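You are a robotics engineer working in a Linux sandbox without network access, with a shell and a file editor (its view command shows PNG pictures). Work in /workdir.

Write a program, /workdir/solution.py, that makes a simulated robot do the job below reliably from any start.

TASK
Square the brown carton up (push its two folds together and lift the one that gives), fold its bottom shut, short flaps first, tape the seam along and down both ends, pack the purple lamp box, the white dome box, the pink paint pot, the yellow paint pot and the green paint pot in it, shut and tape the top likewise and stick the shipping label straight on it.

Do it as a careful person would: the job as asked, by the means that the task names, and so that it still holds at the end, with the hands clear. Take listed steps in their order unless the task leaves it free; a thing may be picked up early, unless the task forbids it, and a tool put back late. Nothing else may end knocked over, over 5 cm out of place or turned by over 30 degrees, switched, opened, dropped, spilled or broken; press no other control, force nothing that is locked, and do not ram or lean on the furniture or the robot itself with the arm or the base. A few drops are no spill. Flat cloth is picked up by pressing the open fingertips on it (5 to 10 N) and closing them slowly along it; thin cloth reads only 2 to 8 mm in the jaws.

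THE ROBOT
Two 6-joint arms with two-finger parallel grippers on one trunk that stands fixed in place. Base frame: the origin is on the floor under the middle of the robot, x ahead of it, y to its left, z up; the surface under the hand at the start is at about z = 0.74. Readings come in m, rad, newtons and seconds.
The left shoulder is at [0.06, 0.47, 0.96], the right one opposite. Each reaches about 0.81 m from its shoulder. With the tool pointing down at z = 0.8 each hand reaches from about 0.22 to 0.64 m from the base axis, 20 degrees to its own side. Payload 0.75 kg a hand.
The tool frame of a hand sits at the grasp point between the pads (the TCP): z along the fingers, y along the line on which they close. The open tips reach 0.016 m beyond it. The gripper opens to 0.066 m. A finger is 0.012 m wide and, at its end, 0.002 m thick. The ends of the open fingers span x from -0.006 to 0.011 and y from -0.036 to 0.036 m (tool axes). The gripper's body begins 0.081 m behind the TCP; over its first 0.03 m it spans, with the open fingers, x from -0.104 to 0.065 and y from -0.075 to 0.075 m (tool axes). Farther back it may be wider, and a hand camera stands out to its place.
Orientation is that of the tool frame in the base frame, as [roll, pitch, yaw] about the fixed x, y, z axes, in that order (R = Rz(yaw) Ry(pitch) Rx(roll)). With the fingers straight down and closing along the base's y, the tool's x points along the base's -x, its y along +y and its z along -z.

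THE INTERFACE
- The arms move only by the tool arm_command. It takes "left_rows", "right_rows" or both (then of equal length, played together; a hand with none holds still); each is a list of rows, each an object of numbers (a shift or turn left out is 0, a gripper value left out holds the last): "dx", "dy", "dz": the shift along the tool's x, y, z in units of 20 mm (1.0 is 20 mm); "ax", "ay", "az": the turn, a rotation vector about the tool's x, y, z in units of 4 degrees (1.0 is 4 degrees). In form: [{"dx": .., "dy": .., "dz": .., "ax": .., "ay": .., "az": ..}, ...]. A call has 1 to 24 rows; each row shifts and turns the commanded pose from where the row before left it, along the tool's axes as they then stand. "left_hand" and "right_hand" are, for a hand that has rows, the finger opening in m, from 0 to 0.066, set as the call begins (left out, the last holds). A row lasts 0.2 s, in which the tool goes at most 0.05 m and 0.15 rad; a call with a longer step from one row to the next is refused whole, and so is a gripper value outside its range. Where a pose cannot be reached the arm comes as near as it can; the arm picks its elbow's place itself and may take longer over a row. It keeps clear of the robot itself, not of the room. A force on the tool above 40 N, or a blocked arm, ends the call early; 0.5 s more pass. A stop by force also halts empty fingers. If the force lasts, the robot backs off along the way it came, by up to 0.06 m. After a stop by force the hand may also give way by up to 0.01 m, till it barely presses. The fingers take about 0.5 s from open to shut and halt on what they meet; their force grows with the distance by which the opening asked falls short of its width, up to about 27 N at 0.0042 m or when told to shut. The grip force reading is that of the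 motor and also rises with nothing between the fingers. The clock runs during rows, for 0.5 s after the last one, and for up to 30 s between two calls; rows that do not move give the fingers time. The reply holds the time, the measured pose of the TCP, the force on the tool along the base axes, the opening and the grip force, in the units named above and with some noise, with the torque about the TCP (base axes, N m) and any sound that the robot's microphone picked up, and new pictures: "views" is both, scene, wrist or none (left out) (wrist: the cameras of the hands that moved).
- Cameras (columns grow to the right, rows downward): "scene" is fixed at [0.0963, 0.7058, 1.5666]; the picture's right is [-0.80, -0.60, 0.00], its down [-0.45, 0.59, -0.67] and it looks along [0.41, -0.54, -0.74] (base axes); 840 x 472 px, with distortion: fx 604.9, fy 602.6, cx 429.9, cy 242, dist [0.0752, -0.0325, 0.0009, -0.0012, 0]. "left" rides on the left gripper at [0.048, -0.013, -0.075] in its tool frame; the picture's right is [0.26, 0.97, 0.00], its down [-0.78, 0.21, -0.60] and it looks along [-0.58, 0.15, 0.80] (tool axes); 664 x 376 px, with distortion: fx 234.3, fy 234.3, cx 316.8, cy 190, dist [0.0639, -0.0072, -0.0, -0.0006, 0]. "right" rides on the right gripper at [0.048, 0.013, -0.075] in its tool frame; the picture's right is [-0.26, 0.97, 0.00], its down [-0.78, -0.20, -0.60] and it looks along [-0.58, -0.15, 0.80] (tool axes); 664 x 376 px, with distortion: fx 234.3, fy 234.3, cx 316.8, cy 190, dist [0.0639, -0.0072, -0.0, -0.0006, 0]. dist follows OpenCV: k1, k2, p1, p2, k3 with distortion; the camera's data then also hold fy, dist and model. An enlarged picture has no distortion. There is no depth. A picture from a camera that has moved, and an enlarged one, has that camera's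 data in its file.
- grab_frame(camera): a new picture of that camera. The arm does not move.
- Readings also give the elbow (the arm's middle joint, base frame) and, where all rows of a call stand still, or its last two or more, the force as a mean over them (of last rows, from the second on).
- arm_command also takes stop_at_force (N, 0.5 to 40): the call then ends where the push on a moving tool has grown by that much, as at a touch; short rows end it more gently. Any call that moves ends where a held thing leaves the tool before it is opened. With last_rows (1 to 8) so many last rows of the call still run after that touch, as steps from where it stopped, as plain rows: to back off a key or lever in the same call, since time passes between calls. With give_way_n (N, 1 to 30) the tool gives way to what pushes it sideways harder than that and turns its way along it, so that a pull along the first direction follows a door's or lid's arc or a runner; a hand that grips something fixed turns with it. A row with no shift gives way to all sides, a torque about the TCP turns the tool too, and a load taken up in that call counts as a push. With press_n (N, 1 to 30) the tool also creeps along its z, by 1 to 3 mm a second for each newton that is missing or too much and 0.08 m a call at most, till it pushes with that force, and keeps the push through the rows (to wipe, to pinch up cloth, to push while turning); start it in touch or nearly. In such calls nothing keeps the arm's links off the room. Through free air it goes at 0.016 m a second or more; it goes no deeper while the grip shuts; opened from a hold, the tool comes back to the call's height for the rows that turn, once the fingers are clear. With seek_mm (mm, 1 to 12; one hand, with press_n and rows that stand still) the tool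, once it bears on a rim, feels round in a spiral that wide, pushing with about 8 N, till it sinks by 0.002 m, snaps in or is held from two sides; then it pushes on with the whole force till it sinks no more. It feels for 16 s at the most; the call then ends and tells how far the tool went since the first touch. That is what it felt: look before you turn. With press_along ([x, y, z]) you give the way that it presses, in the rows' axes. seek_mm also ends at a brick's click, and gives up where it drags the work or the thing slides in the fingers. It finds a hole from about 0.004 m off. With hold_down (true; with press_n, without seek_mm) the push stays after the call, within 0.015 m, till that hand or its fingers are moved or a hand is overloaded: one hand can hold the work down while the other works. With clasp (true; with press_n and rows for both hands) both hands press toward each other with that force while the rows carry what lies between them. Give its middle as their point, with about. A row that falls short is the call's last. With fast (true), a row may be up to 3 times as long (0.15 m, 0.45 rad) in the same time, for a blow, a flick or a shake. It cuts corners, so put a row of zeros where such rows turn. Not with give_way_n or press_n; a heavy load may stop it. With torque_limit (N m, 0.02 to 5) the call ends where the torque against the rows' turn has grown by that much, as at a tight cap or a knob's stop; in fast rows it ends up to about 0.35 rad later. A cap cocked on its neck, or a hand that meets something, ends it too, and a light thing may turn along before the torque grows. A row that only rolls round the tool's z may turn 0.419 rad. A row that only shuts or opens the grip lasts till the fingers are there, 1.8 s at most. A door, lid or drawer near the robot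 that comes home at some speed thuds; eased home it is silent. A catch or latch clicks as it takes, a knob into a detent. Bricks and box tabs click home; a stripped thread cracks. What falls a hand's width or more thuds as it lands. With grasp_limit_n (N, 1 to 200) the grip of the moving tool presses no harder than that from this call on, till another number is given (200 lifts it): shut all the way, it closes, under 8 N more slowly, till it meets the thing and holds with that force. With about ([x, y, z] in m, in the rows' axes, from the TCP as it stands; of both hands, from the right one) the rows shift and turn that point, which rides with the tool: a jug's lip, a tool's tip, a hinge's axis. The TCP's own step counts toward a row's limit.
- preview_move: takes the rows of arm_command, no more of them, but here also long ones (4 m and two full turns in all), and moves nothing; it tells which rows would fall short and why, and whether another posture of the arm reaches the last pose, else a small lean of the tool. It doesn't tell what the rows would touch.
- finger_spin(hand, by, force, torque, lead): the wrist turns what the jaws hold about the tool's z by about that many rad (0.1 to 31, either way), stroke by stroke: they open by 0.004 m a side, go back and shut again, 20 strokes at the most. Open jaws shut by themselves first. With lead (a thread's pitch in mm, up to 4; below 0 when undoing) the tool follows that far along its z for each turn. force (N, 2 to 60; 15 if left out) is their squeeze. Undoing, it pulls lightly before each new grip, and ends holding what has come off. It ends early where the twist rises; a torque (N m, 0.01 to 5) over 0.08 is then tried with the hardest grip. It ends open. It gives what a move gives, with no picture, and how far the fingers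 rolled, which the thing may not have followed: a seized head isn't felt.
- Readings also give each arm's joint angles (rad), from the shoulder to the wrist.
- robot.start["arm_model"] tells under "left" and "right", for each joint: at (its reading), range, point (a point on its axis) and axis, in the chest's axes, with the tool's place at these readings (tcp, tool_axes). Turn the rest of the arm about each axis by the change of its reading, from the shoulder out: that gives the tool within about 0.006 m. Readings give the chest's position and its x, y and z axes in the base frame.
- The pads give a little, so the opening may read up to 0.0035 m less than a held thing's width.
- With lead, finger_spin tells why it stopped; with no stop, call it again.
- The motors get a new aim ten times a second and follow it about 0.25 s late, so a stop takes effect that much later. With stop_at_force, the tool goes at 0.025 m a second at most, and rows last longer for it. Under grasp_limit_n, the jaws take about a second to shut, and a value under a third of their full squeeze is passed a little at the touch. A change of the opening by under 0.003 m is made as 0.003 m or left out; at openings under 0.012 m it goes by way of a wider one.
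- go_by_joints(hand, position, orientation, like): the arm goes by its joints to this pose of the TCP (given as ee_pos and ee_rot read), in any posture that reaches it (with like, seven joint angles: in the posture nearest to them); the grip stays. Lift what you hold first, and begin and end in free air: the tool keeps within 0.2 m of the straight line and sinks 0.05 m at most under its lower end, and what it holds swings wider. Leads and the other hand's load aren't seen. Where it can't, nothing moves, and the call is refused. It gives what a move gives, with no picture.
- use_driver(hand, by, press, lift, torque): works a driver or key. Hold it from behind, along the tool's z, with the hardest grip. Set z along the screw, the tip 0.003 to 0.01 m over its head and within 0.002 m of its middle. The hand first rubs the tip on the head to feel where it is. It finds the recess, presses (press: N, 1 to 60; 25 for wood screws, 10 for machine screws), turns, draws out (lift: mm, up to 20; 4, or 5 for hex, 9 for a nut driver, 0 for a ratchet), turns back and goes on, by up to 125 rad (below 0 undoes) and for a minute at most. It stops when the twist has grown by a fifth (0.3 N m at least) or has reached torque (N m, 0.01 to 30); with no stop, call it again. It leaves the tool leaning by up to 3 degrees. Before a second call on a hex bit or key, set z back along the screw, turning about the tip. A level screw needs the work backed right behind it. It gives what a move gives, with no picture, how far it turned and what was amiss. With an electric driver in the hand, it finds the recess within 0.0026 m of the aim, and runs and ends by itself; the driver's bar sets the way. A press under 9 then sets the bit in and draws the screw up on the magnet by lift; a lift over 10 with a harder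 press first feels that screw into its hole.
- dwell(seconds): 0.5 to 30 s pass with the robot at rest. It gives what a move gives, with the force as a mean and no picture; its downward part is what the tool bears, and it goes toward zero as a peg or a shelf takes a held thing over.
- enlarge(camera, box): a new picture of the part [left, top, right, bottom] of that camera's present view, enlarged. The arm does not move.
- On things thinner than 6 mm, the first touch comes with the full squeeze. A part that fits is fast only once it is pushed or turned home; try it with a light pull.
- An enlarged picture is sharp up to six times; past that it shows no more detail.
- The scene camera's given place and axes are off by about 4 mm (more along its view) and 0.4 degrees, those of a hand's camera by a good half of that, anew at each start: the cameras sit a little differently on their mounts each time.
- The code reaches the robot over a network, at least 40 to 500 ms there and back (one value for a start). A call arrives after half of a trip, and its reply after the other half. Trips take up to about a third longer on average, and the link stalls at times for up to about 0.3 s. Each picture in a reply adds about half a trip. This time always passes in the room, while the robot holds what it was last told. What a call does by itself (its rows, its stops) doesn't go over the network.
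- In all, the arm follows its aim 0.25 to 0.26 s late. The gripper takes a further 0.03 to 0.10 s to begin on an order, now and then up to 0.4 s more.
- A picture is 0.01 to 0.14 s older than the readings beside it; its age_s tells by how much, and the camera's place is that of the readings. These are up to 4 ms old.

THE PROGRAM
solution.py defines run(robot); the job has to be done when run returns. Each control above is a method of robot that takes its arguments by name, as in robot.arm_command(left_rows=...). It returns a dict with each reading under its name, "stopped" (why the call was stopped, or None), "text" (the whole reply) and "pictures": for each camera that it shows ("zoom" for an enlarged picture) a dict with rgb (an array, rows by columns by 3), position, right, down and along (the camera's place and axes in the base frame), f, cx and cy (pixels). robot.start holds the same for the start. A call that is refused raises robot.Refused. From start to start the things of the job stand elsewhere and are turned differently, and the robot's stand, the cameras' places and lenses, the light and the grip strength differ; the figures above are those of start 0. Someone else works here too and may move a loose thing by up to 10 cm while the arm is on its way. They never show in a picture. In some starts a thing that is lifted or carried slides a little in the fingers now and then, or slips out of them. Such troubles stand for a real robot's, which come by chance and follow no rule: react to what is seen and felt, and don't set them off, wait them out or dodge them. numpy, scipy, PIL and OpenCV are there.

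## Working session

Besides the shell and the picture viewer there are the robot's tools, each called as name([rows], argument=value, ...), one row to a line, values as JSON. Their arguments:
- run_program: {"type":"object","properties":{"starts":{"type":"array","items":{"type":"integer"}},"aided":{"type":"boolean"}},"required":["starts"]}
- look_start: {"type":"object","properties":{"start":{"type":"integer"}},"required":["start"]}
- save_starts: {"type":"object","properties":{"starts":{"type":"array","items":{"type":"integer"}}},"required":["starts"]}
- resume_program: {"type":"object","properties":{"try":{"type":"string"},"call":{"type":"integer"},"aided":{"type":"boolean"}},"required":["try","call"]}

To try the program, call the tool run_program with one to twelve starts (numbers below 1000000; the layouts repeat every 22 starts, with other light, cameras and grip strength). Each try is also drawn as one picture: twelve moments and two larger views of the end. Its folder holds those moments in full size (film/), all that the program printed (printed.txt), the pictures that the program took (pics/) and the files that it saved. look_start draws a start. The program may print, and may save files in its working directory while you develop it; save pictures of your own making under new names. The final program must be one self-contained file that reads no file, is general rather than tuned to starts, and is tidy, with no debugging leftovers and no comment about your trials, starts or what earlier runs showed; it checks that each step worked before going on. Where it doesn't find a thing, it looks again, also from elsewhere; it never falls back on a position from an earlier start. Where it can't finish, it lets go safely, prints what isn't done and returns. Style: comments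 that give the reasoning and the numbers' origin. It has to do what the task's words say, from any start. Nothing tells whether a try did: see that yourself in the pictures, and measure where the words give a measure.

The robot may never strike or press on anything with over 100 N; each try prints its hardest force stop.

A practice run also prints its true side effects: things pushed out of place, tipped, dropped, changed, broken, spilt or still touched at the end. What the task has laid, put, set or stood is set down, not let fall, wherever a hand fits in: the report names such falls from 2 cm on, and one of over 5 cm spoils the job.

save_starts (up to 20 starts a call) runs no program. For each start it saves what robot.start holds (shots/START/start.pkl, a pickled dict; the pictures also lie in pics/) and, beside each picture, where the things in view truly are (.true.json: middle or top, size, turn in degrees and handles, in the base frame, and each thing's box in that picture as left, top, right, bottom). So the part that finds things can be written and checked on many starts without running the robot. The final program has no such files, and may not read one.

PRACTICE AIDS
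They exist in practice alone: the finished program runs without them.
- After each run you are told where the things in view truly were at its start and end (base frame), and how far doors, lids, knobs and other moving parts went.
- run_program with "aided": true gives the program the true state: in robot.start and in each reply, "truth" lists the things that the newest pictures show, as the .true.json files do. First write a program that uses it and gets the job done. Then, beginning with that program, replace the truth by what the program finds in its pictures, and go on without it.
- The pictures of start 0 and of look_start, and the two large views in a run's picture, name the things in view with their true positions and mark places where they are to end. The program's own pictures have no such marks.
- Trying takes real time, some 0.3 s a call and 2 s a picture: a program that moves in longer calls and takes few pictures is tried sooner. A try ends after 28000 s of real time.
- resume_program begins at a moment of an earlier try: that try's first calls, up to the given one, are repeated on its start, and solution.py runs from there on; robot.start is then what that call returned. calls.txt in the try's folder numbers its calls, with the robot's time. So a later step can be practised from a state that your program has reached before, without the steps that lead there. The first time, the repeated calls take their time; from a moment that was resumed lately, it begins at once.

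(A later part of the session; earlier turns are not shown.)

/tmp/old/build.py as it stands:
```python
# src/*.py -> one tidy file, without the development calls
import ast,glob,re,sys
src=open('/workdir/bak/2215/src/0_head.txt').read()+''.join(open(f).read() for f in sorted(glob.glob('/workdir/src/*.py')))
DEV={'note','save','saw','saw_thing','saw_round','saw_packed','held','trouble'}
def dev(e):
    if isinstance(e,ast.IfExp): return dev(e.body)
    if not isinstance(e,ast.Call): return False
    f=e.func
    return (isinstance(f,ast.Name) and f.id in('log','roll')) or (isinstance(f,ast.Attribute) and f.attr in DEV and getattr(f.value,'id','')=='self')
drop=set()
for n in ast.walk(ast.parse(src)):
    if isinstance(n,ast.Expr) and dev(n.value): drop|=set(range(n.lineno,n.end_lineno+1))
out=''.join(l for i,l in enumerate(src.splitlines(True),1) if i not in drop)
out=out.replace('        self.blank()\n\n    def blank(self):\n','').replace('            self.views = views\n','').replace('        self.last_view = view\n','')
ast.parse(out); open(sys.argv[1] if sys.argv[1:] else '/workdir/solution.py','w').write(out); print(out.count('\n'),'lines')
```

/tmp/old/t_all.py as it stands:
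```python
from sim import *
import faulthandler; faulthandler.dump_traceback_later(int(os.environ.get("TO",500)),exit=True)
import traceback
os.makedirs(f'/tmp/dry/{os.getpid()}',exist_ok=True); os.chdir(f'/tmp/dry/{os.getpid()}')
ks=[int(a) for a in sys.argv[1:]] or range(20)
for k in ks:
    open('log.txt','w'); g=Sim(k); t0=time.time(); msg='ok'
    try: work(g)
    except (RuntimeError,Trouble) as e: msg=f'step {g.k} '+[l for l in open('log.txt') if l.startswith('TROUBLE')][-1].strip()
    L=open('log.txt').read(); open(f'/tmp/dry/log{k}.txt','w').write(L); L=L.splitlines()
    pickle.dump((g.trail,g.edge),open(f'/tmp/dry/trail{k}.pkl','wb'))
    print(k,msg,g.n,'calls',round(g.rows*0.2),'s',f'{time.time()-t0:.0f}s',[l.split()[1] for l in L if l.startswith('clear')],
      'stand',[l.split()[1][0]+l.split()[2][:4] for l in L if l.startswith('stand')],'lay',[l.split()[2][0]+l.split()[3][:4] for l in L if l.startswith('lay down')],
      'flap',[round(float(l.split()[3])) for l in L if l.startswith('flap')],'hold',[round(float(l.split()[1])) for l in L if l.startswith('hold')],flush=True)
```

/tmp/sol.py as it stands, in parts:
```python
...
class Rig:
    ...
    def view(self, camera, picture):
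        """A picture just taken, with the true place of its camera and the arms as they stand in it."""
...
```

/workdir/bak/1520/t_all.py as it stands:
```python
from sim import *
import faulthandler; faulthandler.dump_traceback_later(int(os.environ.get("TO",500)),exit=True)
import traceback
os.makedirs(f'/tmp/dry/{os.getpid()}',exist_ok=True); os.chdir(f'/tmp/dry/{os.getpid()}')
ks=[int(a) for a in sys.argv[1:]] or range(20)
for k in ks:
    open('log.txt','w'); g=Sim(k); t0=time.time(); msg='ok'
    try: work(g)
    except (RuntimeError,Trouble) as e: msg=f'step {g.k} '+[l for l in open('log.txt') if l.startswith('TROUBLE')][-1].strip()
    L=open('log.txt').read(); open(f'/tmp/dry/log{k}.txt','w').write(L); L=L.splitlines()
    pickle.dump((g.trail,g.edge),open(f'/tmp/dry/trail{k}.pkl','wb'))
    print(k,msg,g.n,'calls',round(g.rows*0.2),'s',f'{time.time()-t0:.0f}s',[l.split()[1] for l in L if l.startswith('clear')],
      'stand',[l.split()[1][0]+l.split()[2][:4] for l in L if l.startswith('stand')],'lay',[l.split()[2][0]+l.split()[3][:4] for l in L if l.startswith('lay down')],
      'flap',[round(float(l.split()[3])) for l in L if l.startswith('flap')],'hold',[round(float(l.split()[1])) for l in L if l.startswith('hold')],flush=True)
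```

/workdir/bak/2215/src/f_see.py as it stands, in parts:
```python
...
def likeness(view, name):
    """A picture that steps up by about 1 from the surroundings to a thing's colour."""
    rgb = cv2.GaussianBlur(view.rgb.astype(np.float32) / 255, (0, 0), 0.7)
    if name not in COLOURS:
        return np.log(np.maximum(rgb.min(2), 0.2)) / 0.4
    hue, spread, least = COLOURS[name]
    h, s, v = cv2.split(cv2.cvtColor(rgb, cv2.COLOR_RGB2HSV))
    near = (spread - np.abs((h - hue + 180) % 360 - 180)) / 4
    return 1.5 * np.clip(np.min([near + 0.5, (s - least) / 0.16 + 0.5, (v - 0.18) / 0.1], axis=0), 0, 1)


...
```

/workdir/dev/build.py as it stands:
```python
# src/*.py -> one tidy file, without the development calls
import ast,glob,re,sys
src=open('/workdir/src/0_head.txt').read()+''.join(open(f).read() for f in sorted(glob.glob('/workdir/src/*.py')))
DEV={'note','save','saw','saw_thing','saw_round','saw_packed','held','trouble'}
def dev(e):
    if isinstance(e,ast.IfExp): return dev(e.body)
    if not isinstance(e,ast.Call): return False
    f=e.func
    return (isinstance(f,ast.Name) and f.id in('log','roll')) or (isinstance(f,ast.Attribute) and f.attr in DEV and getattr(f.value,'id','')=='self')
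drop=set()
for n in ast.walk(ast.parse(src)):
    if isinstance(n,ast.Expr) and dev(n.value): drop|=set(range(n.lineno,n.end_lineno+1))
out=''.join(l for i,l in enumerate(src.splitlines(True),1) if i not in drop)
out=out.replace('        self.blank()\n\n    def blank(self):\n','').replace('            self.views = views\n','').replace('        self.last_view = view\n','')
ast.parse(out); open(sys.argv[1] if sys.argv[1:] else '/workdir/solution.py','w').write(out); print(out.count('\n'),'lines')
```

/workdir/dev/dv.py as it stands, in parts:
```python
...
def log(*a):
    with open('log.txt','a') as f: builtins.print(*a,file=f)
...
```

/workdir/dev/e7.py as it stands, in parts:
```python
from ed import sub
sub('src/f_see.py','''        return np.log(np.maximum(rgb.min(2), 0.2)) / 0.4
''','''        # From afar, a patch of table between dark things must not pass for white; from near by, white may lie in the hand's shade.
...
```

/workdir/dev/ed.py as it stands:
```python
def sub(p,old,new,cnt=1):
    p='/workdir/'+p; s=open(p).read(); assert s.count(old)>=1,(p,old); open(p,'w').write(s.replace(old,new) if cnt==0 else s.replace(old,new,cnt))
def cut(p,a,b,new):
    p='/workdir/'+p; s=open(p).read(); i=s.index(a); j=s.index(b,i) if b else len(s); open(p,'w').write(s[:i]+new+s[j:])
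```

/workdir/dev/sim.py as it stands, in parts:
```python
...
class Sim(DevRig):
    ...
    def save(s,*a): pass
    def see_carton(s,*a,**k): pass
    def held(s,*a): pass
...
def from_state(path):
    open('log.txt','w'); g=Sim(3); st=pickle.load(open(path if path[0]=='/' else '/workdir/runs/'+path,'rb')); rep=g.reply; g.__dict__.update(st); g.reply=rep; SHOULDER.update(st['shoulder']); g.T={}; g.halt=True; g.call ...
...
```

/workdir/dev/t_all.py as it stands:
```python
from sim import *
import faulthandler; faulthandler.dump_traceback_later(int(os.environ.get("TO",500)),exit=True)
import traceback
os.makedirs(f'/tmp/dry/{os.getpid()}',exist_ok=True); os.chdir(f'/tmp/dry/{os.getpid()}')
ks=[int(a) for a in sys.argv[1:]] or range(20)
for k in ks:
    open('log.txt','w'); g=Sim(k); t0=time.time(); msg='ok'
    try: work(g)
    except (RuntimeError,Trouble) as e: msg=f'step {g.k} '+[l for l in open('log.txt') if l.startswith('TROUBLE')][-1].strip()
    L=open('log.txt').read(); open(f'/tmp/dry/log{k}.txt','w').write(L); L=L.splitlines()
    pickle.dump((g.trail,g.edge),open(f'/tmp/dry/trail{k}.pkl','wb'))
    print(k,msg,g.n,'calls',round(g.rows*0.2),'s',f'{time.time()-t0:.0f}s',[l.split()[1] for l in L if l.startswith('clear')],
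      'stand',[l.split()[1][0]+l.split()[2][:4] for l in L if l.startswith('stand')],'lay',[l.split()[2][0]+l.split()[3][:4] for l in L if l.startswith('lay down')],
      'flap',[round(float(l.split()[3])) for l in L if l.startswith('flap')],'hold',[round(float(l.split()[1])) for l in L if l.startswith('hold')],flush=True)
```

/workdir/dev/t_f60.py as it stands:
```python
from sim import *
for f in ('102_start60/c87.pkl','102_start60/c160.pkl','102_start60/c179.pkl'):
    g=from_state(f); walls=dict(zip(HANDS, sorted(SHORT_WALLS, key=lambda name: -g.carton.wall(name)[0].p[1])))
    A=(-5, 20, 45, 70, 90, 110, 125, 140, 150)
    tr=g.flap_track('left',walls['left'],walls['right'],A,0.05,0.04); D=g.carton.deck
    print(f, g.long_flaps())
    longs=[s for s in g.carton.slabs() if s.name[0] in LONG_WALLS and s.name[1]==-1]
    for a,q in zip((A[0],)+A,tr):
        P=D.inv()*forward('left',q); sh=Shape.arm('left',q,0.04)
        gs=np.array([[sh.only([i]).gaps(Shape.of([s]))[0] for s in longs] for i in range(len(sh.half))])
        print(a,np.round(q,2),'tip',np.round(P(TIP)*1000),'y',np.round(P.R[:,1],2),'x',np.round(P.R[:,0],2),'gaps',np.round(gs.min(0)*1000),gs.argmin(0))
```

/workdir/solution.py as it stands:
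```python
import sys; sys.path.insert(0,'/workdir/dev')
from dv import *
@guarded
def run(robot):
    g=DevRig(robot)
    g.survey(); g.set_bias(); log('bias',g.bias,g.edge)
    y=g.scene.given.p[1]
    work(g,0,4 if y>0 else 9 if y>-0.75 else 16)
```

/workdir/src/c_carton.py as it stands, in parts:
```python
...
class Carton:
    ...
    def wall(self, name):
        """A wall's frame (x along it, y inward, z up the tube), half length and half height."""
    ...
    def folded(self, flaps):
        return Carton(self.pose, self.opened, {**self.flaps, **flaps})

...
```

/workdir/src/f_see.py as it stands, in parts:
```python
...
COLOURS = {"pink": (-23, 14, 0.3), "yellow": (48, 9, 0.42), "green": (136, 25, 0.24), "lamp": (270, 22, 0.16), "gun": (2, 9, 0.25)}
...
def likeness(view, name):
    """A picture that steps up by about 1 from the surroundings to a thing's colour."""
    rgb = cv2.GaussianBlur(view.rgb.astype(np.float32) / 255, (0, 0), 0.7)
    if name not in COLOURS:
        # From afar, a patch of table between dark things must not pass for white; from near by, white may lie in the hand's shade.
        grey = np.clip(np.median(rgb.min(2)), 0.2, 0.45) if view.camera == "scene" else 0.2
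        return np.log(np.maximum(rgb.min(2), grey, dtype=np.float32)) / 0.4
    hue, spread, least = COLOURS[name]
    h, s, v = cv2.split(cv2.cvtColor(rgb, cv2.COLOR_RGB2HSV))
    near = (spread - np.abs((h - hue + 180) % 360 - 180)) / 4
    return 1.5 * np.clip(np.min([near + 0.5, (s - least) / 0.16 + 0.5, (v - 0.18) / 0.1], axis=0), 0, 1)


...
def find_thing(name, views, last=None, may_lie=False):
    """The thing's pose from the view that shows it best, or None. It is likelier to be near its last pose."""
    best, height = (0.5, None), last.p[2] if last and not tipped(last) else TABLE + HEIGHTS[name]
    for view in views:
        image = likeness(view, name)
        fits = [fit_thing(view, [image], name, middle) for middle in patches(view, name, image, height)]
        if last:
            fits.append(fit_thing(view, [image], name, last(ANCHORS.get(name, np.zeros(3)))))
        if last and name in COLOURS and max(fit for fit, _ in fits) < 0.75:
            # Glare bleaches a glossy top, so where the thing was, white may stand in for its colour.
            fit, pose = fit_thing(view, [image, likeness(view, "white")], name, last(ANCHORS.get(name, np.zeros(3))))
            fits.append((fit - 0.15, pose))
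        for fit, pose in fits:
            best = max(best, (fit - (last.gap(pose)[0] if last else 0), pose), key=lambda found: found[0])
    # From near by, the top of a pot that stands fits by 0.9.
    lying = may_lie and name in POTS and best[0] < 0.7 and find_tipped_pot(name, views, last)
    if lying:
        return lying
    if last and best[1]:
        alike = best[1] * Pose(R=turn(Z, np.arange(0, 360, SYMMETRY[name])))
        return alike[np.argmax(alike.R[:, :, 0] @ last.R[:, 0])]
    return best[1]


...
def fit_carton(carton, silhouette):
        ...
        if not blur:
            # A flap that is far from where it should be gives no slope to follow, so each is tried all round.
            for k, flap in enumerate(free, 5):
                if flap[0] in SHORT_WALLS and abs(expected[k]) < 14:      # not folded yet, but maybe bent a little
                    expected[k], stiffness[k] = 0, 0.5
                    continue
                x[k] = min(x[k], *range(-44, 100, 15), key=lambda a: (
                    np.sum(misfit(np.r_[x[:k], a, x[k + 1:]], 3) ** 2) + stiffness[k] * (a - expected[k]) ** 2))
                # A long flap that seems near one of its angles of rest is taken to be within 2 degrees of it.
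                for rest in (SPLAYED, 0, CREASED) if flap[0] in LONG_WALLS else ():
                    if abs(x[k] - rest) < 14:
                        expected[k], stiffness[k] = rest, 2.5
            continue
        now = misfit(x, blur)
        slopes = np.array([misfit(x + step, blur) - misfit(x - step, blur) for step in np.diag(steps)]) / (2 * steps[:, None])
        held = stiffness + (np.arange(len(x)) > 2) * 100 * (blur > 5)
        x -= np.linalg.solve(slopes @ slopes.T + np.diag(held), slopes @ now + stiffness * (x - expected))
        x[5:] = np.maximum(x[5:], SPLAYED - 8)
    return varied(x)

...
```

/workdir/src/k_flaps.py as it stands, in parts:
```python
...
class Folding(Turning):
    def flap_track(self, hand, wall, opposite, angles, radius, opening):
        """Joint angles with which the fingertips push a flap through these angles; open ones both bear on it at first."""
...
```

```bash
cd /workdir/dev; cat > e8.py <<'E'
from ed import sub
sub('src/f_see.py','''        # From afar, a patch of table between dark things must not pass for white; from near by, white may lie in the hand's shade.
        grey = np.clip(np.median(rgb.min(2)), 0.2, 0.45) if view.camera == "scene" else 0.2
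        return np.log(np.maximum(rgb.min(2), grey, dtype=np.float32)) / 0.4
''','''        return np.log(np.maximum(rgb.min(2), 0.2)) / 0.4
''')
sub('src/f_see.py','''            best = max(best, (fit - (last.gap(pose)[0] if last else 0), pose), key=lambda found: found[0])
''','''            # A patch of table between dark things may fit a white thing by 0.7, so away from its place that is not enough.
            gap = last.gap(pose)[0] if last else 0
            best = max(best, (fit - gap - 0.2 * (gap > 0.03 and name not in COLOURS), pose), key=lambda found: found[0])
''')
E
PYTHONPATH=. python e8.py; python t_f60.py 2>&1 | grep "pkl\|^150\|Room" | cut -c1-150; (time python t_all.py 9) 2>&1 | tail -8 | cut -c1-200 & (python t_all.py 14 2>&1 | tail -3 | cut -c1-200); wait; python build.py; python lint.py
```

```text
102_start60/c87.pkl [np.float64(-0.1339535591043032), np.float64(-0.012139725008480554)]
150 [ 1.    0.61  1.19 -0.    1.34 -2.45] tip [ 83.   0. -41.] y [-0.5   0.87 -0.  ] x [-0.87 -0.5  -0.  ] gaps [ 7. 10.] [7 7]
    raise NoRoom(f"the {arm.hand} hand finds no smooth way")
dv.NoRoom: the left hand finds no smooth way
    return Silhouette(view, self.carton.middle.p, self.backdrop, arms + self.contents() + others, warm)
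                                                  ^^^^^^^^^^^^^
AttributeError: 'Sim' object has no attribute 'backdrop'
  File "/workdir/src/g_cell.py", line 214, in silhouette
    return Silhouette(view, self.carton.middle.p, self.backdrop, arms + self.contents() + others, warm)
                                                  ^^^^^^^^^^^^^
AttributeError: 'Sim' object has no attribute 'backdrop'

real	0m11.746s
user	0m11.131s
sys	0m0.335s
2684 lines
unused globals {'run'}
attrs never read set()
methods never used set()
self attrs undefined set()
longest line 148
```

```bash
cd /workdir/dev; sed -i 's/^    def see_carton(s,\*a,\*\*k): pass/&\n    def confirm_carton(s): pass/' sim.py; cat > t_sf.py <<'E'
from sim import *
A=(-5, 20, 45, 70, 90, 110, 125, 140, 150)
for d in sorted(glob.glob('/workdir/runs/099_*')+glob.glob('/workdir/runs/100_*')+glob.glob('/workdir/runs/102_*')):
    L=[l for l in open(d+'/log.txt') if l.startswith('SAVED fold_short_flaps_-1_0')]
    if not L: continue
    g=from_state(d+f'/c{L[0].split()[-1]}.pkl'); o=d[-11:]
    for a in (0,2):
        g.carton=g.carton.folded({('front',-1):a,('back',-1):a/2}); walls=dict(zip(HANDS, sorted(SHORT_WALLS, key=lambda name: -g.carton.wall(name)[0].p[1])))
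        try: tr=g.flap_track('left',walls['left'],walls['right'],A,0.05,0.04); o+=f' {np.round(tr[[0,-1],5],2)}'
        except Trouble as e: o+=' '+str(e)
    print(o,flush=True)
E
(python t_all.py 9 2>&1 | tail -3 | cut -c1-200) & python t_sf.py; wait
```

```text
099_start37 [-2.47 -2.43] the left hand finds no smooth way
099_start40 [-2.55 -2.46] [-2.55 -2.46]
099_start41 [-2.52 -2.44] [-2.52 -2.44]
099_start44 [-2.62 -2.47] [-2.62 -2.47]
099_start46 [-2.58 -2.45] [-2.58 -2.45]
099_start51 [-2.44 -2.47] [-2.44 -2.47]
100_start43 [-2.62 -2.45] [-2.62 -2.45]
100_start45 [-2.58 -2.45] [-2.58 -2.45]
100_start47 [-2.6  -2.48] [-2.6  -2.48]
100_start48 [-2.58 -2.43] [-2.58 -2.95]
100_start49 [-2.54 -2.44] [-2.54 -2.44]
100_start50 [-2.61 -2.48] the left hand finds no smooth way
100_start52 [-2.59 -2.45] [-2.59 -2.45]
100_start53 [-2.42 -2.45] [-2.42 -2.45]
100_start54 [-2.47 -2.53] [-2.47 -2.53]
100_start55 [-2.43 -2.44] the left hand finds no smooth way
100_start57 [-2.54 -2.45] [-2.54 -2.45]
100_start58 [-2.67 -2.46] [-2.67 -2.46]
102_start60 [-2.61 -2.45] [-2.61 -2.45]
102_start75 [-2.55 -2.44] [-2.55 -2.44]
102_start80 [-2.64 -2.45] [-2.64 -2.45]
9 ok 393 calls 759 s 77s ['lamp', 'pink'] stand ['l6.40', 'l0.41'] lay ['l2.63'] flap [8, 7, 1, 1, 5, 6, 1, 1, 1, 2] hold [0, 1, 0, 0, 0, 1, 0, 0, 0]
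```

```bash
cd /workdir/dev; cat > e9.py <<'E'
from ed import sub
sub('src/f_see.py','''                # A long flap that seems near one of its angles of rest is taken to be within 2 degrees of it.
''','''                # A long flap that seems near an angle of rest is within 2 degrees of it; an unbent one is quite straight.
''')
sub('src/f_see.py','expected[k], stiffness[k] = rest, 2.5','expected[k], stiffness[k] = rest, 2.5 if rest else 25')
E
PYTHONPATH=. python e9.py; python t_75.py 2>&1 | head -4 | cut -c1-100; python build.py; python lint.py; mkdir -p ../bak/2356; cp -r ../src ../solution.py ../bak/2356/
```

```text
dict_keys(['notice', 'dome', 'yellow', 'green', 'label', 'feeder', 'lamp', 'pink', 'gun']) -1
315 d=0.010 [1. 3. 0.] [ 0.   0.  -0.4] 90.9 {'f': 0, 'l': 4, 'b': 0, 'r': 0}
{('front', -1): 90.0, ('front', 1): np.float64(0.029039802393351005), ('left', -1): 90.0, ('left', 1
ok
2684 lines
unused globals {'run'}
attrs never read set()
methods never used set()
self attrs undefined set()
longest line 148
```

run_program(starts=[81,82,83,84,85,86,87,88,89,90,91,92])

```text
start 81: the program ran to its end; ended at 1814 s after 668 calls; force stops 0; side effects: none; picture: runs/103_start81/film.png
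truly, at the start (base frame, m): brown carton middle [0.523, -0.007, 0.742], turned -90.0 degrees; purple lamp box middle [0.33, -0.252, 0.756], turned 129.0 degrees; brown carton inside top [0.479, -0.007, 0.828], turned -90.0 degrees; white dome box middle [0.438, -0.534, 0.76], turned 147.0 degrees; pink paint pot middle [0.336, 0.166, 0.76], turned 17.0 degrees; yellow paint pot middle [0.334, 0.072, 0.76], turned -81.0 degrees; green paint pot middle [0.543, 0.453, 0.76], turned -154.0 degrees; shipping label middle [0.434, 0.295, 0.815], turned -64.0 degrees; label feeder middle [0.457, 0.307, 0.777], turned -64.0 degrees; brown carton left bottom flap middle [0.433, 0.028, 0.749], turned to 0.0 degrees (shut 90.0, open 0.0); brown carton front bottom flap middle [0.429, -0.008, 0.742], turned to 0.0 degrees (shut 90.0, open 0.0); brown carton left wall middle [0.523, 0.028, 0.749], turned to 2.0 degrees (shut 90.0, open 0.0); brown carton back bottom flap middle [0.431, -0.177, 0.752], turned to 0.0 degrees (shut 90.0, open 0.0); brown carton right bottom flap middle [0.435, -0.212, 0.745], turned to -0.0 degrees (shut 90.0, open 0.0); brown carton left top flap middle [0.613, 0.029, 0.749], turned to 0.0 degrees (shut 90.0, open 0.0); brown carton back wall middle [0.525, -0.177, 0.752], turned to 178.0 degrees (shut 90.0, open 0.0)
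truly, at the end (base frame, m): brown carton middle [0.449, 0.057, 0.792], turned -43.0 degrees; shipping label middle [0.355, -0.033, 0.845], turned -133.0 degrees; label feeder middle [0.457, 0.307, 0.777], turned -64.0 degrees; brown carton left top flap middle [0.332, 0.048, 0.835], turned to 95.3 degrees (shut 90.0, open 0.0)
truly, parts that move: brown carton left bottom flap turns from 90 (shut) to 0 (open) degrees: 0 at the start, 0 to 154.8 on the way, 89.7 at the end; brown carton front bottom flap turns from 90 (shut) to 0 (open) degrees: 0 at the start, 0 to 90.5 on the way, 90 at the end; brown carton left wall turns from 90 (shut) to 0 (open) degrees: 2 at the start, 2 to 135 on the way, 90 at the end; brown carton back bottom flap turns from 90 (shut) to 0 (open) degrees: 0 at the start, -2.4 to 90.5 on the way, 90 at the end; brown carton right bottom flap turns from 90 (shut) to 0 (open) degrees: -0 at the start, -0 to 150.7 on the way, 89.7 at the end; brown carton left top flap turns from 90 (shut) to 0 (open) degrees: 0 at the start, 0 to 156.4 on the way, 95.3 at the end; brown carton back wall turns from 90 (shut) to 0 (open) degrees: 178 at the start, 45 to 178 on the way, 90 at the end; brown carton right wall turns from 90 (shut) to 0 (open) degrees: 2 at the start, 2 to 135 on the way, 90 at the end
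Trouble: the tape does not take.
The carton is packed, taped and labelled.

start 82: the program ran to its end; ended at 1487 s after 600 calls; force stops 1, the hardest at 44 N; side effects: none; picture: runs/103_start82/film.png
truly, at the start (base frame, m): brown carton middle [0.4, 0.094, 0.742], turned -82.0 degrees; purple lamp box middle [0.35, -0.272, 0.756], turned -84.0 degrees; brown carton inside top [0.356, 0.088, 0.828], turned -82.0 degrees; white dome box middle [0.366, -0.396, 0.76], turned 116.0 degrees; pink paint pot middle [0.57, 0.545, 0.76], turned -175.0 degrees; yellow paint pot middle [0.428, 0.547, 0.76], turned -60.0 degrees; green paint pot middle [0.374, 0.341, 0.76], turned -52.0 degrees; shipping label middle [0.553, 0.357, 0.815], turned -89.0 degrees; brown carton back bottom flap middle [0.331, -0.087, 0.752], turned to 0.0 degrees (shut 90.0, open 0.0); brown carton back wall middle [0.424, -0.074, 0.752], turned to 178.0 degrees (shut 90.0, open 0.0); brown carton front bottom flap middle [0.307, 0.081, 0.742], turned to 0.0 degrees (shut 90.0, open 0.0); brown carton left bottom flap middle [0.306, 0.116, 0.749], turned to 0.0 degrees (shut 90.0, open 0.0); brown carton left wall middle [0.395, 0.129, 0.749], turned to 2.0 degrees (shut 90.0, open 0.0); brown carton back top flap middle [0.517, -0.061, 0.752], turned to 0.0 degrees (shut 90.0, open 0.0); brown carton front top flap middle [0.493, 0.107, 0.742], turned to 0.0 degrees (shut 90.0, open 0.0); brown carton left top flap middle [0.484, 0.142, 0.749], turned to 0.0 degrees (shut 90.0, open 0.0)
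truly, at the end (base frame, m): brown carton middle [0.376, 0.181, 0.792], turned -37.0 degrees; purple lamp box middle [0.37, 0.115, 0.763], turned 49.0 degrees; brown carton inside top [0.324, 0.111, 0.748], turned -37.0 degrees; white dome box middle [0.352, 0.164, 0.764], turned 53.0 degrees; pink paint pot middle [0.337, 0.028, 0.767], turned 62.0 degrees; yellow paint pot middle [0.321, 0.124, 0.764], turned -4.0 degrees; green paint pot middle [0.309, 0.067, 0.765], turned 140.0 degrees; shipping label middle [0.553, 0.357, 0.815], turned -89.0 degrees; red tape gun middle [0.574, -0.248, 0.769], turned 19.0 degrees
truly, parts that move: brown carton back bottom flap turns from 90 (shut) to 0 (open) degrees: 0 at the start, -2.4 to 90.5 on the way, 90.1 at the end; brown carton back wall turns from 90 (shut) to 0 (open) degrees: 178 at the start, 45 to 178 on the way, 90.2 at the end; brown carton front bottom flap turns from 90 (shut) to 0 (open) degrees: 0 at the start, -1 to 90.5 on the way, 90.1 at the end; brown carton left bottom flap turns from 90 (shut) to 0 (open) degrees: 0 at the start, 0 to 153.6 on the way, 89.8 at the end; brown carton left wall turns from 90 (shut) to 0 (open) degrees: 2 at the start, 2 to 135 on the way, 89.8 at the end; brown carton back top flap turns from 90 (shut) to 0 (open) degrees: 0 at the start, -72.1 to 1.7 on the way, -40.8 at the end; brown carton front top flap turns from 90 (shut) to 0 (open) degrees: 0 at the start, -75.2 to 1.5 on the way, -42.6 at the end; brown carton left top flap turns from 90 (shut) to 0 (open) degrees: 0 at the start, 0 to 127 on the way, 75.9 at the end
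Trouble: the lamp is not in the right hand as it should be.
Trouble: the lamp was moved.
Trouble: neither hand can move the lamp.
Trouble: a move was stopped (stopped in row 5 (left hand): the force on the tool passed its limit at 44 N (the readings are from after the stop); the commanded pose is now the measured one).
Trouble: a flap does not give.
Trouble: the carton is not as it should be.
Trouble: the carton is not as it should be.
Trouble: the carton is not as it should be.
Trouble: the carton is not as it should be.
Trouble: the carton is not as it should be.
Trouble: the carton is not as it should be.
Stopped, as the step failed each time. Not done: fold the short top flaps, fold the long top flaps, tape the top, stick the label on.

start 83: the program ran to its end; ended at 1508 s after 584 calls; force stops 3, the hardest at 50 N; side effects: none; picture: runs/103_start83/film.png
truly, at the start (base frame, m): brown carton middle [0.439, 0.075, 0.742], turned -111.0 degrees; purple lamp box middle [0.327, -0.261, 0.756], turned -96.0 degrees; brown carton inside top [0.397, 0.09, 0.828], turned -111.0 degrees; white dome box middle [0.372, -0.457, 0.76], turned 96.0 degrees; pink paint pot middle [0.449, 0.556, 0.76], turned -124.0 degrees; yellow paint pot middle [0.342, 0.406, 0.76], turned -32.0 degrees; green paint pot middle [0.36, 0.492, 0.76], turned 174.0 degrees; shipping label middle [0.597, 0.32, 0.815], turned -71.0 degrees; brown carton back wall middle [0.379, -0.084, 0.752], turned to 178.0 degrees (shut 90.0, open 0.0); brown carton back bottom flap middle [0.291, -0.051, 0.752], turned to 0.0 degrees (shut 90.0, open 0.0); brown carton back top flap middle [0.467, -0.118, 0.752], turned to 0.0 degrees (shut 90.0, open 0.0); brown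 carton front bottom flap middle [0.351, 0.108, 0.742], turned to 0.0 degrees (shut 90.0, open 0.0); brown carton left bottom flap middle [0.367, 0.139, 0.749], turned to 0.0 degrees (shut 90.0, open 0.0); brown carton left wall middle [0.452, 0.107, 0.749], turned to 2.0 degrees (shut 90.0, open 0.0); brown carton front top flap middle [0.527, 0.041, 0.742], turned to 0.0 degrees (shut 90.0, open 0.0); brown carton left top flap middle [0.536, 0.076, 0.749], turned to 0.0 degrees (shut 90.0, open 0.0)
truly, at the end (base frame, m): brown carton middle [0.375, 0.181, 0.792], turned -31.0 degrees; purple lamp box middle [0.365, 0.122, 0.762], turned -123.0 degrees; brown carton inside top [0.33, 0.106, 0.748], turned -31.0 degrees; white dome box middle [0.34, 0.169, 0.766], turned 57.0 degrees; pink paint pot middle [0.374, 0.018, 0.767], turned 94.0 degrees; yellow paint pot middle [0.314, 0.126, 0.766], turned -2.0 degrees; green paint pot middle [0.321, 0.058, 0.766], turned -34.0 degrees; shipping label middle [0.597, 0.32, 0.815], turned -71.0 degrees; red tape gun middle [0.568, -0.315, 0.769], turned 10.0 degrees
truly, parts that move: brown carton back wall turns from 90 (shut) to 0 (open) degrees: 178 at the start, 45 to 178 on the way, 88.9 at the end; brown carton back bottom flap turns from 90 (shut) to 0 (open) degrees: 0 at the start, -2.4 to 90.4 on the way, 90.2 at the end; brown carton back top flap turns from 90 (shut) to 0 (open) degrees: 0 at the start, -71.3 to 1.3 on the way, -40.6 at the end; brown carton front bottom flap turns from 90 (shut) to 0 (open) degrees: 0 at the start, 0 to 90.4 on the way, 90.1 at the end; brown carton left bottom flap turns from 90 (shut) to 0 (open) degrees: 0 at the start, 0 to 153.1 on the way, 89.9 at the end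; brown carton left wall turns from 90 (shut) to 0 (open) degrees: 2 at the start, 2 to 135 on the way, 91.1 at the end; brown carton front top flap turns from 90 (shut) to 0 (open) degrees: 0 at the start, -73.9 to 1.3 on the way, -42.3 at the end; brown carton left top flap turns from 90 (shut) to 0 (open) degrees: 0 at the start, 0 to 135.2 on the way, 78.7 at the end
Trouble: a move was stopped (stopped in row 4 (left hand): the force on the tool passed its limit at 50 N (the readings are from after the stop); the commanded pose is now the measured one).
Trouble: a move was stopped (stopped in row 4 (left hand): the force on the tool passed its limit at 48 N (the readings are from after the stop); the commanded pose is now the measured one).
Trouble: a move was stopped (stopped in row 6 (left hand): the force on the tool passed its limit at 40 N (the readings are from after the stop); the commanded pose is now the measured one).
Trouble: a flap does not give.
Trouble: the carton is not as it should be.
Trouble: the carton is not as it should be.
Trouble: the carton is not as it should be.
Trouble: the carton is not as it should be.
Trouble: the carton is not as it should be.
Trouble: the carton is not as it should be.
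Stopped, as the step failed each time. Not done: fold the short top flaps, fold the long top flaps, tape the top, stick the label on.

start 84: the program ran to its end; ended at 1467 s after 597 calls; force stops 0; side effects: none; picture: runs/103_start84/film.png
truly, at the start (base frame, m): brown carton middle [0.48, 0.085, 0.742], turned -90.0 degrees; purple lamp box middle [0.353, -0.523, 0.756], turned -151.0 degrees; brown carton inside top [0.435, 0.085, 0.828], turned -90.0 degrees; white dome box middle [0.455, -0.469, 0.76], turned 180.0 degrees; pink paint pot middle [0.386, 0.47, 0.76], turned -117.0 degrees; yellow paint pot middle [0.399, 0.282, 0.76], turned -148.0 degrees; green paint pot middle [0.432, 0.381, 0.76], turned 167.0 degrees; shipping label middle [0.555, 0.34, 0.815], turned -90.0 degrees; brown carton back bottom flap middle [0.386, -0.085, 0.752], turned to 0.0 degrees (shut 90.0, open 0.0); brown carton right bottom flap middle [0.39, -0.12, 0.745], turned to -0.0 degrees (shut 90.0, open 0.0); brown carton left bottom flap middle [0.39, 0.12, 0.749], turned to 0.0 degrees (shut 90.0, open 0.0); brown carton back wall middle [0.48, -0.085, 0.752], turned to 178.0 degrees (shut 90.0, open 0.0); brown carton left wall middle [0.48, 0.12, 0.749], turned to 2.0 degrees (shut 90.0, open 0.0); label feeder middle [0.581, 0.34, 0.777], turned -90.0 degrees; brown carton right wall middle [0.48, -0.12, 0.745], turned to 2.0 degrees (shut 90.0, open 0.0); brown carton front bottom flap middle [0.386, 0.085, 0.742], turned to 0.0 degrees (shut 90.0, open 0.0)
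truly, at the end (base frame, m): brown carton middle [0.467, 0.066, 0.792], turned -43.0 degrees; shipping label middle [0.379, -0.028, 0.845], turned -133.0 degrees; label feeder middle [0.581, 0.34, 0.777], turned -90.0 degrees; brown carton left top flap middle [0.351, 0.055, 0.835], turned to 95.2 degrees (shut 90.0, open 0.0); brown carton left wall middle [0.319, 0.083, 0.792], turned to 89.1 degrees (shut 90.0, open 0.0); red tape gun middle [0.553, -0.345, 0.769], turned 9.0 degrees
truly, parts that move: brown carton back bottom flap turns from 90 (shut) to 0 (open) degrees: 0 at the start, -2.4 to 90.4 on the way, 90 at the end; brown carton right bottom flap turns from 90 (shut) to 0 (open) degrees: -0 at the start, -0 to 151.8 on the way, 89.7 at the end; brown carton left bottom flap turns from 90 (shut) to 0 (open) degrees: 0 at the start, 0 to 153.9 on the way, 89.7 at the end; brown carton back wall turns from 90 (shut) to 0 (open) degrees: 178 at the start, 45 to 178 on the way, 90.9 at the end; brown carton left wall turns from 90 (shut) to 0 (open) degrees: 2 at the start, 2 to 135 on the way, 89.1 at the end; brown carton right wall turns from 90 (shut) to 0 (open) degrees: 2 at the start, 2 to 135 on the way, 89.1 at the end; brown carton front bottom flap turns from 90 (shut) to 0 (open) degrees: 0 at the start, 0 to 90.4 on the way, 90 at the end; brown carton left top flap turns from 90 (shut) to 0 (open) degrees: 0 at the start, 0 to 156.2 on the way, 95.2 at the end
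Trouble: a move was stopped (stopped in row 5 (right hand): the held thing left the tool; the commanded pose is now the measured one).
The carton is packed, taped and labelled.

start 85: the program ran to its end; ended at 1331 s after 539 calls; force stops 3, the hardest at 43 N; side effects: parcel left is still touched; picture: runs/103_start85/film.png
truly, at the start (base frame, m): brown carton middle [0.419, 0.106, 0.742], turned -77.0 degrees; purple lamp box middle [0.353, -0.327, 0.756], turned -85.0 degrees; brown carton inside top [0.376, 0.096, 0.828], turned -77.0 degrees; white dome box middle [0.414, -0.51, 0.76], turned 133.0 degrees; pink paint pot middle [0.455, 0.301, 0.76], turned 157.0 degrees; yellow paint pot middle [0.491, 0.603, 0.76], turned -31.0 degrees; green paint pot middle [0.41, 0.397, 0.76], turned 140.0 degrees; shipping label middle [0.582, 0.36, 0.815], turned -70.0 degrees; brown carton back bottom flap middle [0.365, -0.081, 0.752], turned to 0.0 degrees (shut 90.0, open 0.0); brown carton back wall middle [0.457, -0.06, 0.752], turned to 178.0 degrees (shut 90.0, open 0.0); brown carton left wall middle [0.412, 0.14, 0.749], turned to 2.0 degrees (shut 90.0, open 0.0); brown carton left top flap middle [0.499, 0.16, 0.749], turned to 0.0 degrees (shut 90.0, open 0.0); label feeder middle [0.606, 0.369, 0.777], turned -70.0 degrees; brown carton left bottom flap middle [0.324, 0.12, 0.749], turned to 0.0 degrees (shut 90.0, open 0.0); brown carton front top flap middle [0.511, 0.126, 0.742], turned to 0.0 degrees (shut 90.0, open 0.0); brown carton front bottom flap middle [0.328, 0.085, 0.742], turned to 0.0 degrees (shut 90.0, open 0.0)
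truly, at the end (base frame, m): brown carton middle [0.366, 0.174, 0.792], turned -28.0 degrees; purple lamp box middle [0.365, 0.113, 0.762], turned 62.0 degrees; brown carton inside top [0.325, 0.098, 0.748], turned -28.0 degrees; white dome box middle [0.336, 0.159, 0.766], turned 151.0 degrees; pink paint pot middle [0.356, 0.014, 0.767], turned 54.0 degrees; yellow paint pot middle [0.315, 0.113, 0.765], turned -152.0 degrees; green paint pot middle [0.312, 0.049, 0.765], turned -48.0 degrees; shipping label middle [0.582, 0.36, 0.815], turned -70.0 degrees; red tape gun middle [0.56, -0.318, 0.769], turned 3.0 degrees
truly, parts that move: brown carton back bottom flap turns from 90 (shut) to 0 (open) degrees: 0 at the start, -2.4 to 90.5 on the way, 90 at the end; brown carton back wall turns from 90 (shut) to 0 (open) degrees: 178 at the start, 45 to 178 on the way, 89.1 at the end; brown carton left wall turns from 90 (shut) to 0 (open) degrees: 2 at the start, 2 to 135 on the way, 90.9 at the end; brown carton left top flap turns from 90 (shut) to 0 (open) degrees: 0 at the start, 0 to 152.9 on the way, 83.6 at the end; brown carton left bottom flap turns from 90 (shut) to 0 (open) degrees: 0 at the start, 0 to 154 on the way, 89.8 at the end; brown carton front top flap turns from 90 (shut) to 0 (open) degrees: 0 at the start, -73.5 to 2.2 on the way, -41.9 at the end; brown carton front bottom flap turns from 90 (shut) to 0 (open) degrees: 0 at the start, 0 to 90.5 on the way, 90.1 at the end; brown carton back top flap turns from 90 (shut) to 0 (open) degrees: 0 at the start, -71.8 to 0.7 on the way, -40.7 at the end
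Trouble: a move was stopped (stopped in row 2 (left hand): the force on the tool passed its limit at 40 N (the readings are from after the stop); the commanded pose is now the measured one).
Trouble: a move was stopped (stopped in row 6 (left hand): the force on the tool passed its limit at 40 N (the readings are from after the stop); the commanded pose is now the measured one).
Trouble: a move was stopped (stopped in row 5 (right hand): the force on the tool passed its limit at 43 N (the readings are from after the stop); the commanded pose is now the measured one).
Trouble: the carton is not as it should be.
Trouble: the carton is not as it should be.
Trouble: the carton is not as it should be.
Trouble: the carton is not as it should be.
Trouble: the carton is not as it should be.
Trouble: the carton is not as it should be.
Trouble: the carton is not as it should be.
Stopped, as the step failed each time. Not done: fold the long top flaps, tape the top, stick the label on.

start 86: the program ran to its end; ended at 1607 s after 659 calls; force stops 0; side effects: none; picture: runs/103_start86/film.png
truly, at the start (base frame, m): brown carton middle [0.468, 0.112, 0.742], turned -93.0 degrees; purple lamp box middle [0.447, -0.383, 0.756], turned 5.0 degrees; brown carton inside top [0.423, 0.114, 0.828], turned -93.0 degrees; white dome box middle [0.387, -0.299, 0.76], turned 4.0 degrees; pink paint pot middle [0.597, 0.249, 0.76], turned 75.0 degrees; yellow paint pot middle [0.466, 0.419, 0.76], turned 122.0 degrees; green paint pot middle [0.494, 0.591, 0.76], turned 65.0 degrees; shipping label middle [0.715, 0.39, 0.815], turned -68.0 degrees; brown carton back bottom flap middle [0.366, -0.054, 0.752], turned to 0.0 degrees (shut 90.0, open 0.0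); brown carton right bottom flap middle [0.368, -0.089, 0.745], turned to -0.0 degrees (shut 90.0, open 0.0); brown carton back wall middle [0.46, -0.058, 0.752], turned to 178.0 degrees (shut 90.0, open 0.0); brown carton right wall middle [0.458, -0.093, 0.745], turned to 2.0 degrees (shut 90.0, open 0.0); brown carton front bottom flap middle [0.374, 0.116, 0.742], turned to 0.0 degrees (shut 90.0, open 0.0); brown carton back top flap middle [0.553, -0.063, 0.752], turned to 0.0 degrees (shut 90.0, open 0.0); brown carton left bottom flap middle [0.38, 0.151, 0.749], turned to 0.0 degrees (shut 90.0, open 0.0); brown carton right top flap middle [0.548, -0.098, 0.745], turned to -0.0 degrees (shut 90.0, open 0.0)
truly, at the end (base frame, m): brown carton middle [0.49, 0.056, 0.792], turned -42.0 degrees; shipping label middle [0.399, -0.036, 0.845], turned -133.0 degrees; brown carton left top flap middle [0.374, 0.044, 0.836], turned to 93.7 degrees (shut 90.0, open 0.0)
truly, parts that move: brown carton back bottom flap turns from 90 (shut) to 0 (open) degrees: 0 at the start, -2.5 to 90.5 on the way, 90 at the end; brown carton right bottom flap turns from 90 (shut) to 0 (open) degrees: -0 at the start, -0 to 151.8 on the way, 89.7 at the end; brown carton back wall turns from 90 (shut) to 0 (open) degrees: 178 at the start, 45 to 178 on the way, 90.5 at the end; brown carton right wall turns from 90 (shut) to 0 (open) degrees: 2 at the start, 2 to 135 on the way, 89.5 at the end; brown carton front bottom flap turns from 90 (shut) to 0 (open) degrees: 0 at the start, -0.9 to 90.5 on the way, 90 at the end; brown carton back top flap turns from 90 (shut) to 0 (open) degrees: 0 at the start, -70.7 to 90.6 on the way, 90.4 at the end; brown carton left bottom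 flap turns from 90 (shut) to 0 (open) degrees: 0 at the start, 0 to 154.6 on the way, 89.7 at the end; brown carton right top flap turns from 90 (shut) to 0 (open) degrees: -0 at the start, -0.1 to 159.3 on the way, 97 at the end
Trouble: the pink cannot be reached in the carton.
Trouble: the tape does not take.
Trouble: the label was moved.
Trouble: the label was moved.
The carton is packed, taped and labelled.

start 87: the program ran to its end; ended at 1601 s after 563 calls; force stops 0; side effects: none; picture: runs/103_start87/film.png
truly, at the start (base frame, m): brown carton middle [0.463, 0.126, 0.742], turned -97.0 degrees; purple lamp box middle [0.345, -0.312, 0.756], turned -99.0 degrees; brown carton inside top [0.419, 0.131, 0.828], turned -97.0 degrees; white dome box middle [0.396, -0.44, 0.76], turned -49.0 degrees; pink paint pot middle [0.528, 0.323, 0.76], turned 8.0 degrees; yellow paint pot middle [0.443, 0.505, 0.76], turned -176.0 degrees; green paint pot middle [0.438, 0.313, 0.76], turned -38.0 degrees; shipping label middle [0.617, 0.406, 0.815], turned -87.0 degrees; brown carton back bottom flap middle [0.35, -0.032, 0.752], turned to 0.0 degrees (shut 90.0, open 0.0); brown carton back wall middle [0.443, -0.043, 0.752], turned to 178.0 degrees (shut 90.0, open 0.0); brown carton back top flap middle [0.536, -0.054, 0.752], turned to 0.0 degrees (shut 90.0, open 0.0); brown carton left bottom flap middle [0.378, 0.171, 0.749], turned to 0.0 degrees (shut 90.0, open 0.0); brown carton left wall middle [0.468, 0.16, 0.749], turned to 2.0 degrees (shut 90.0, open 0.0); brown carton front bottom flap middle [0.37, 0.137, 0.742], turned to 0.0 degrees (shut 90.0, open 0.0); label feeder middle [0.643, 0.407, 0.777], turned -87.0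 degrees; brown carton left top flap middle [0.557, 0.15, 0.749], turned to 0.0 degrees (shut 90.0, open 0.0)
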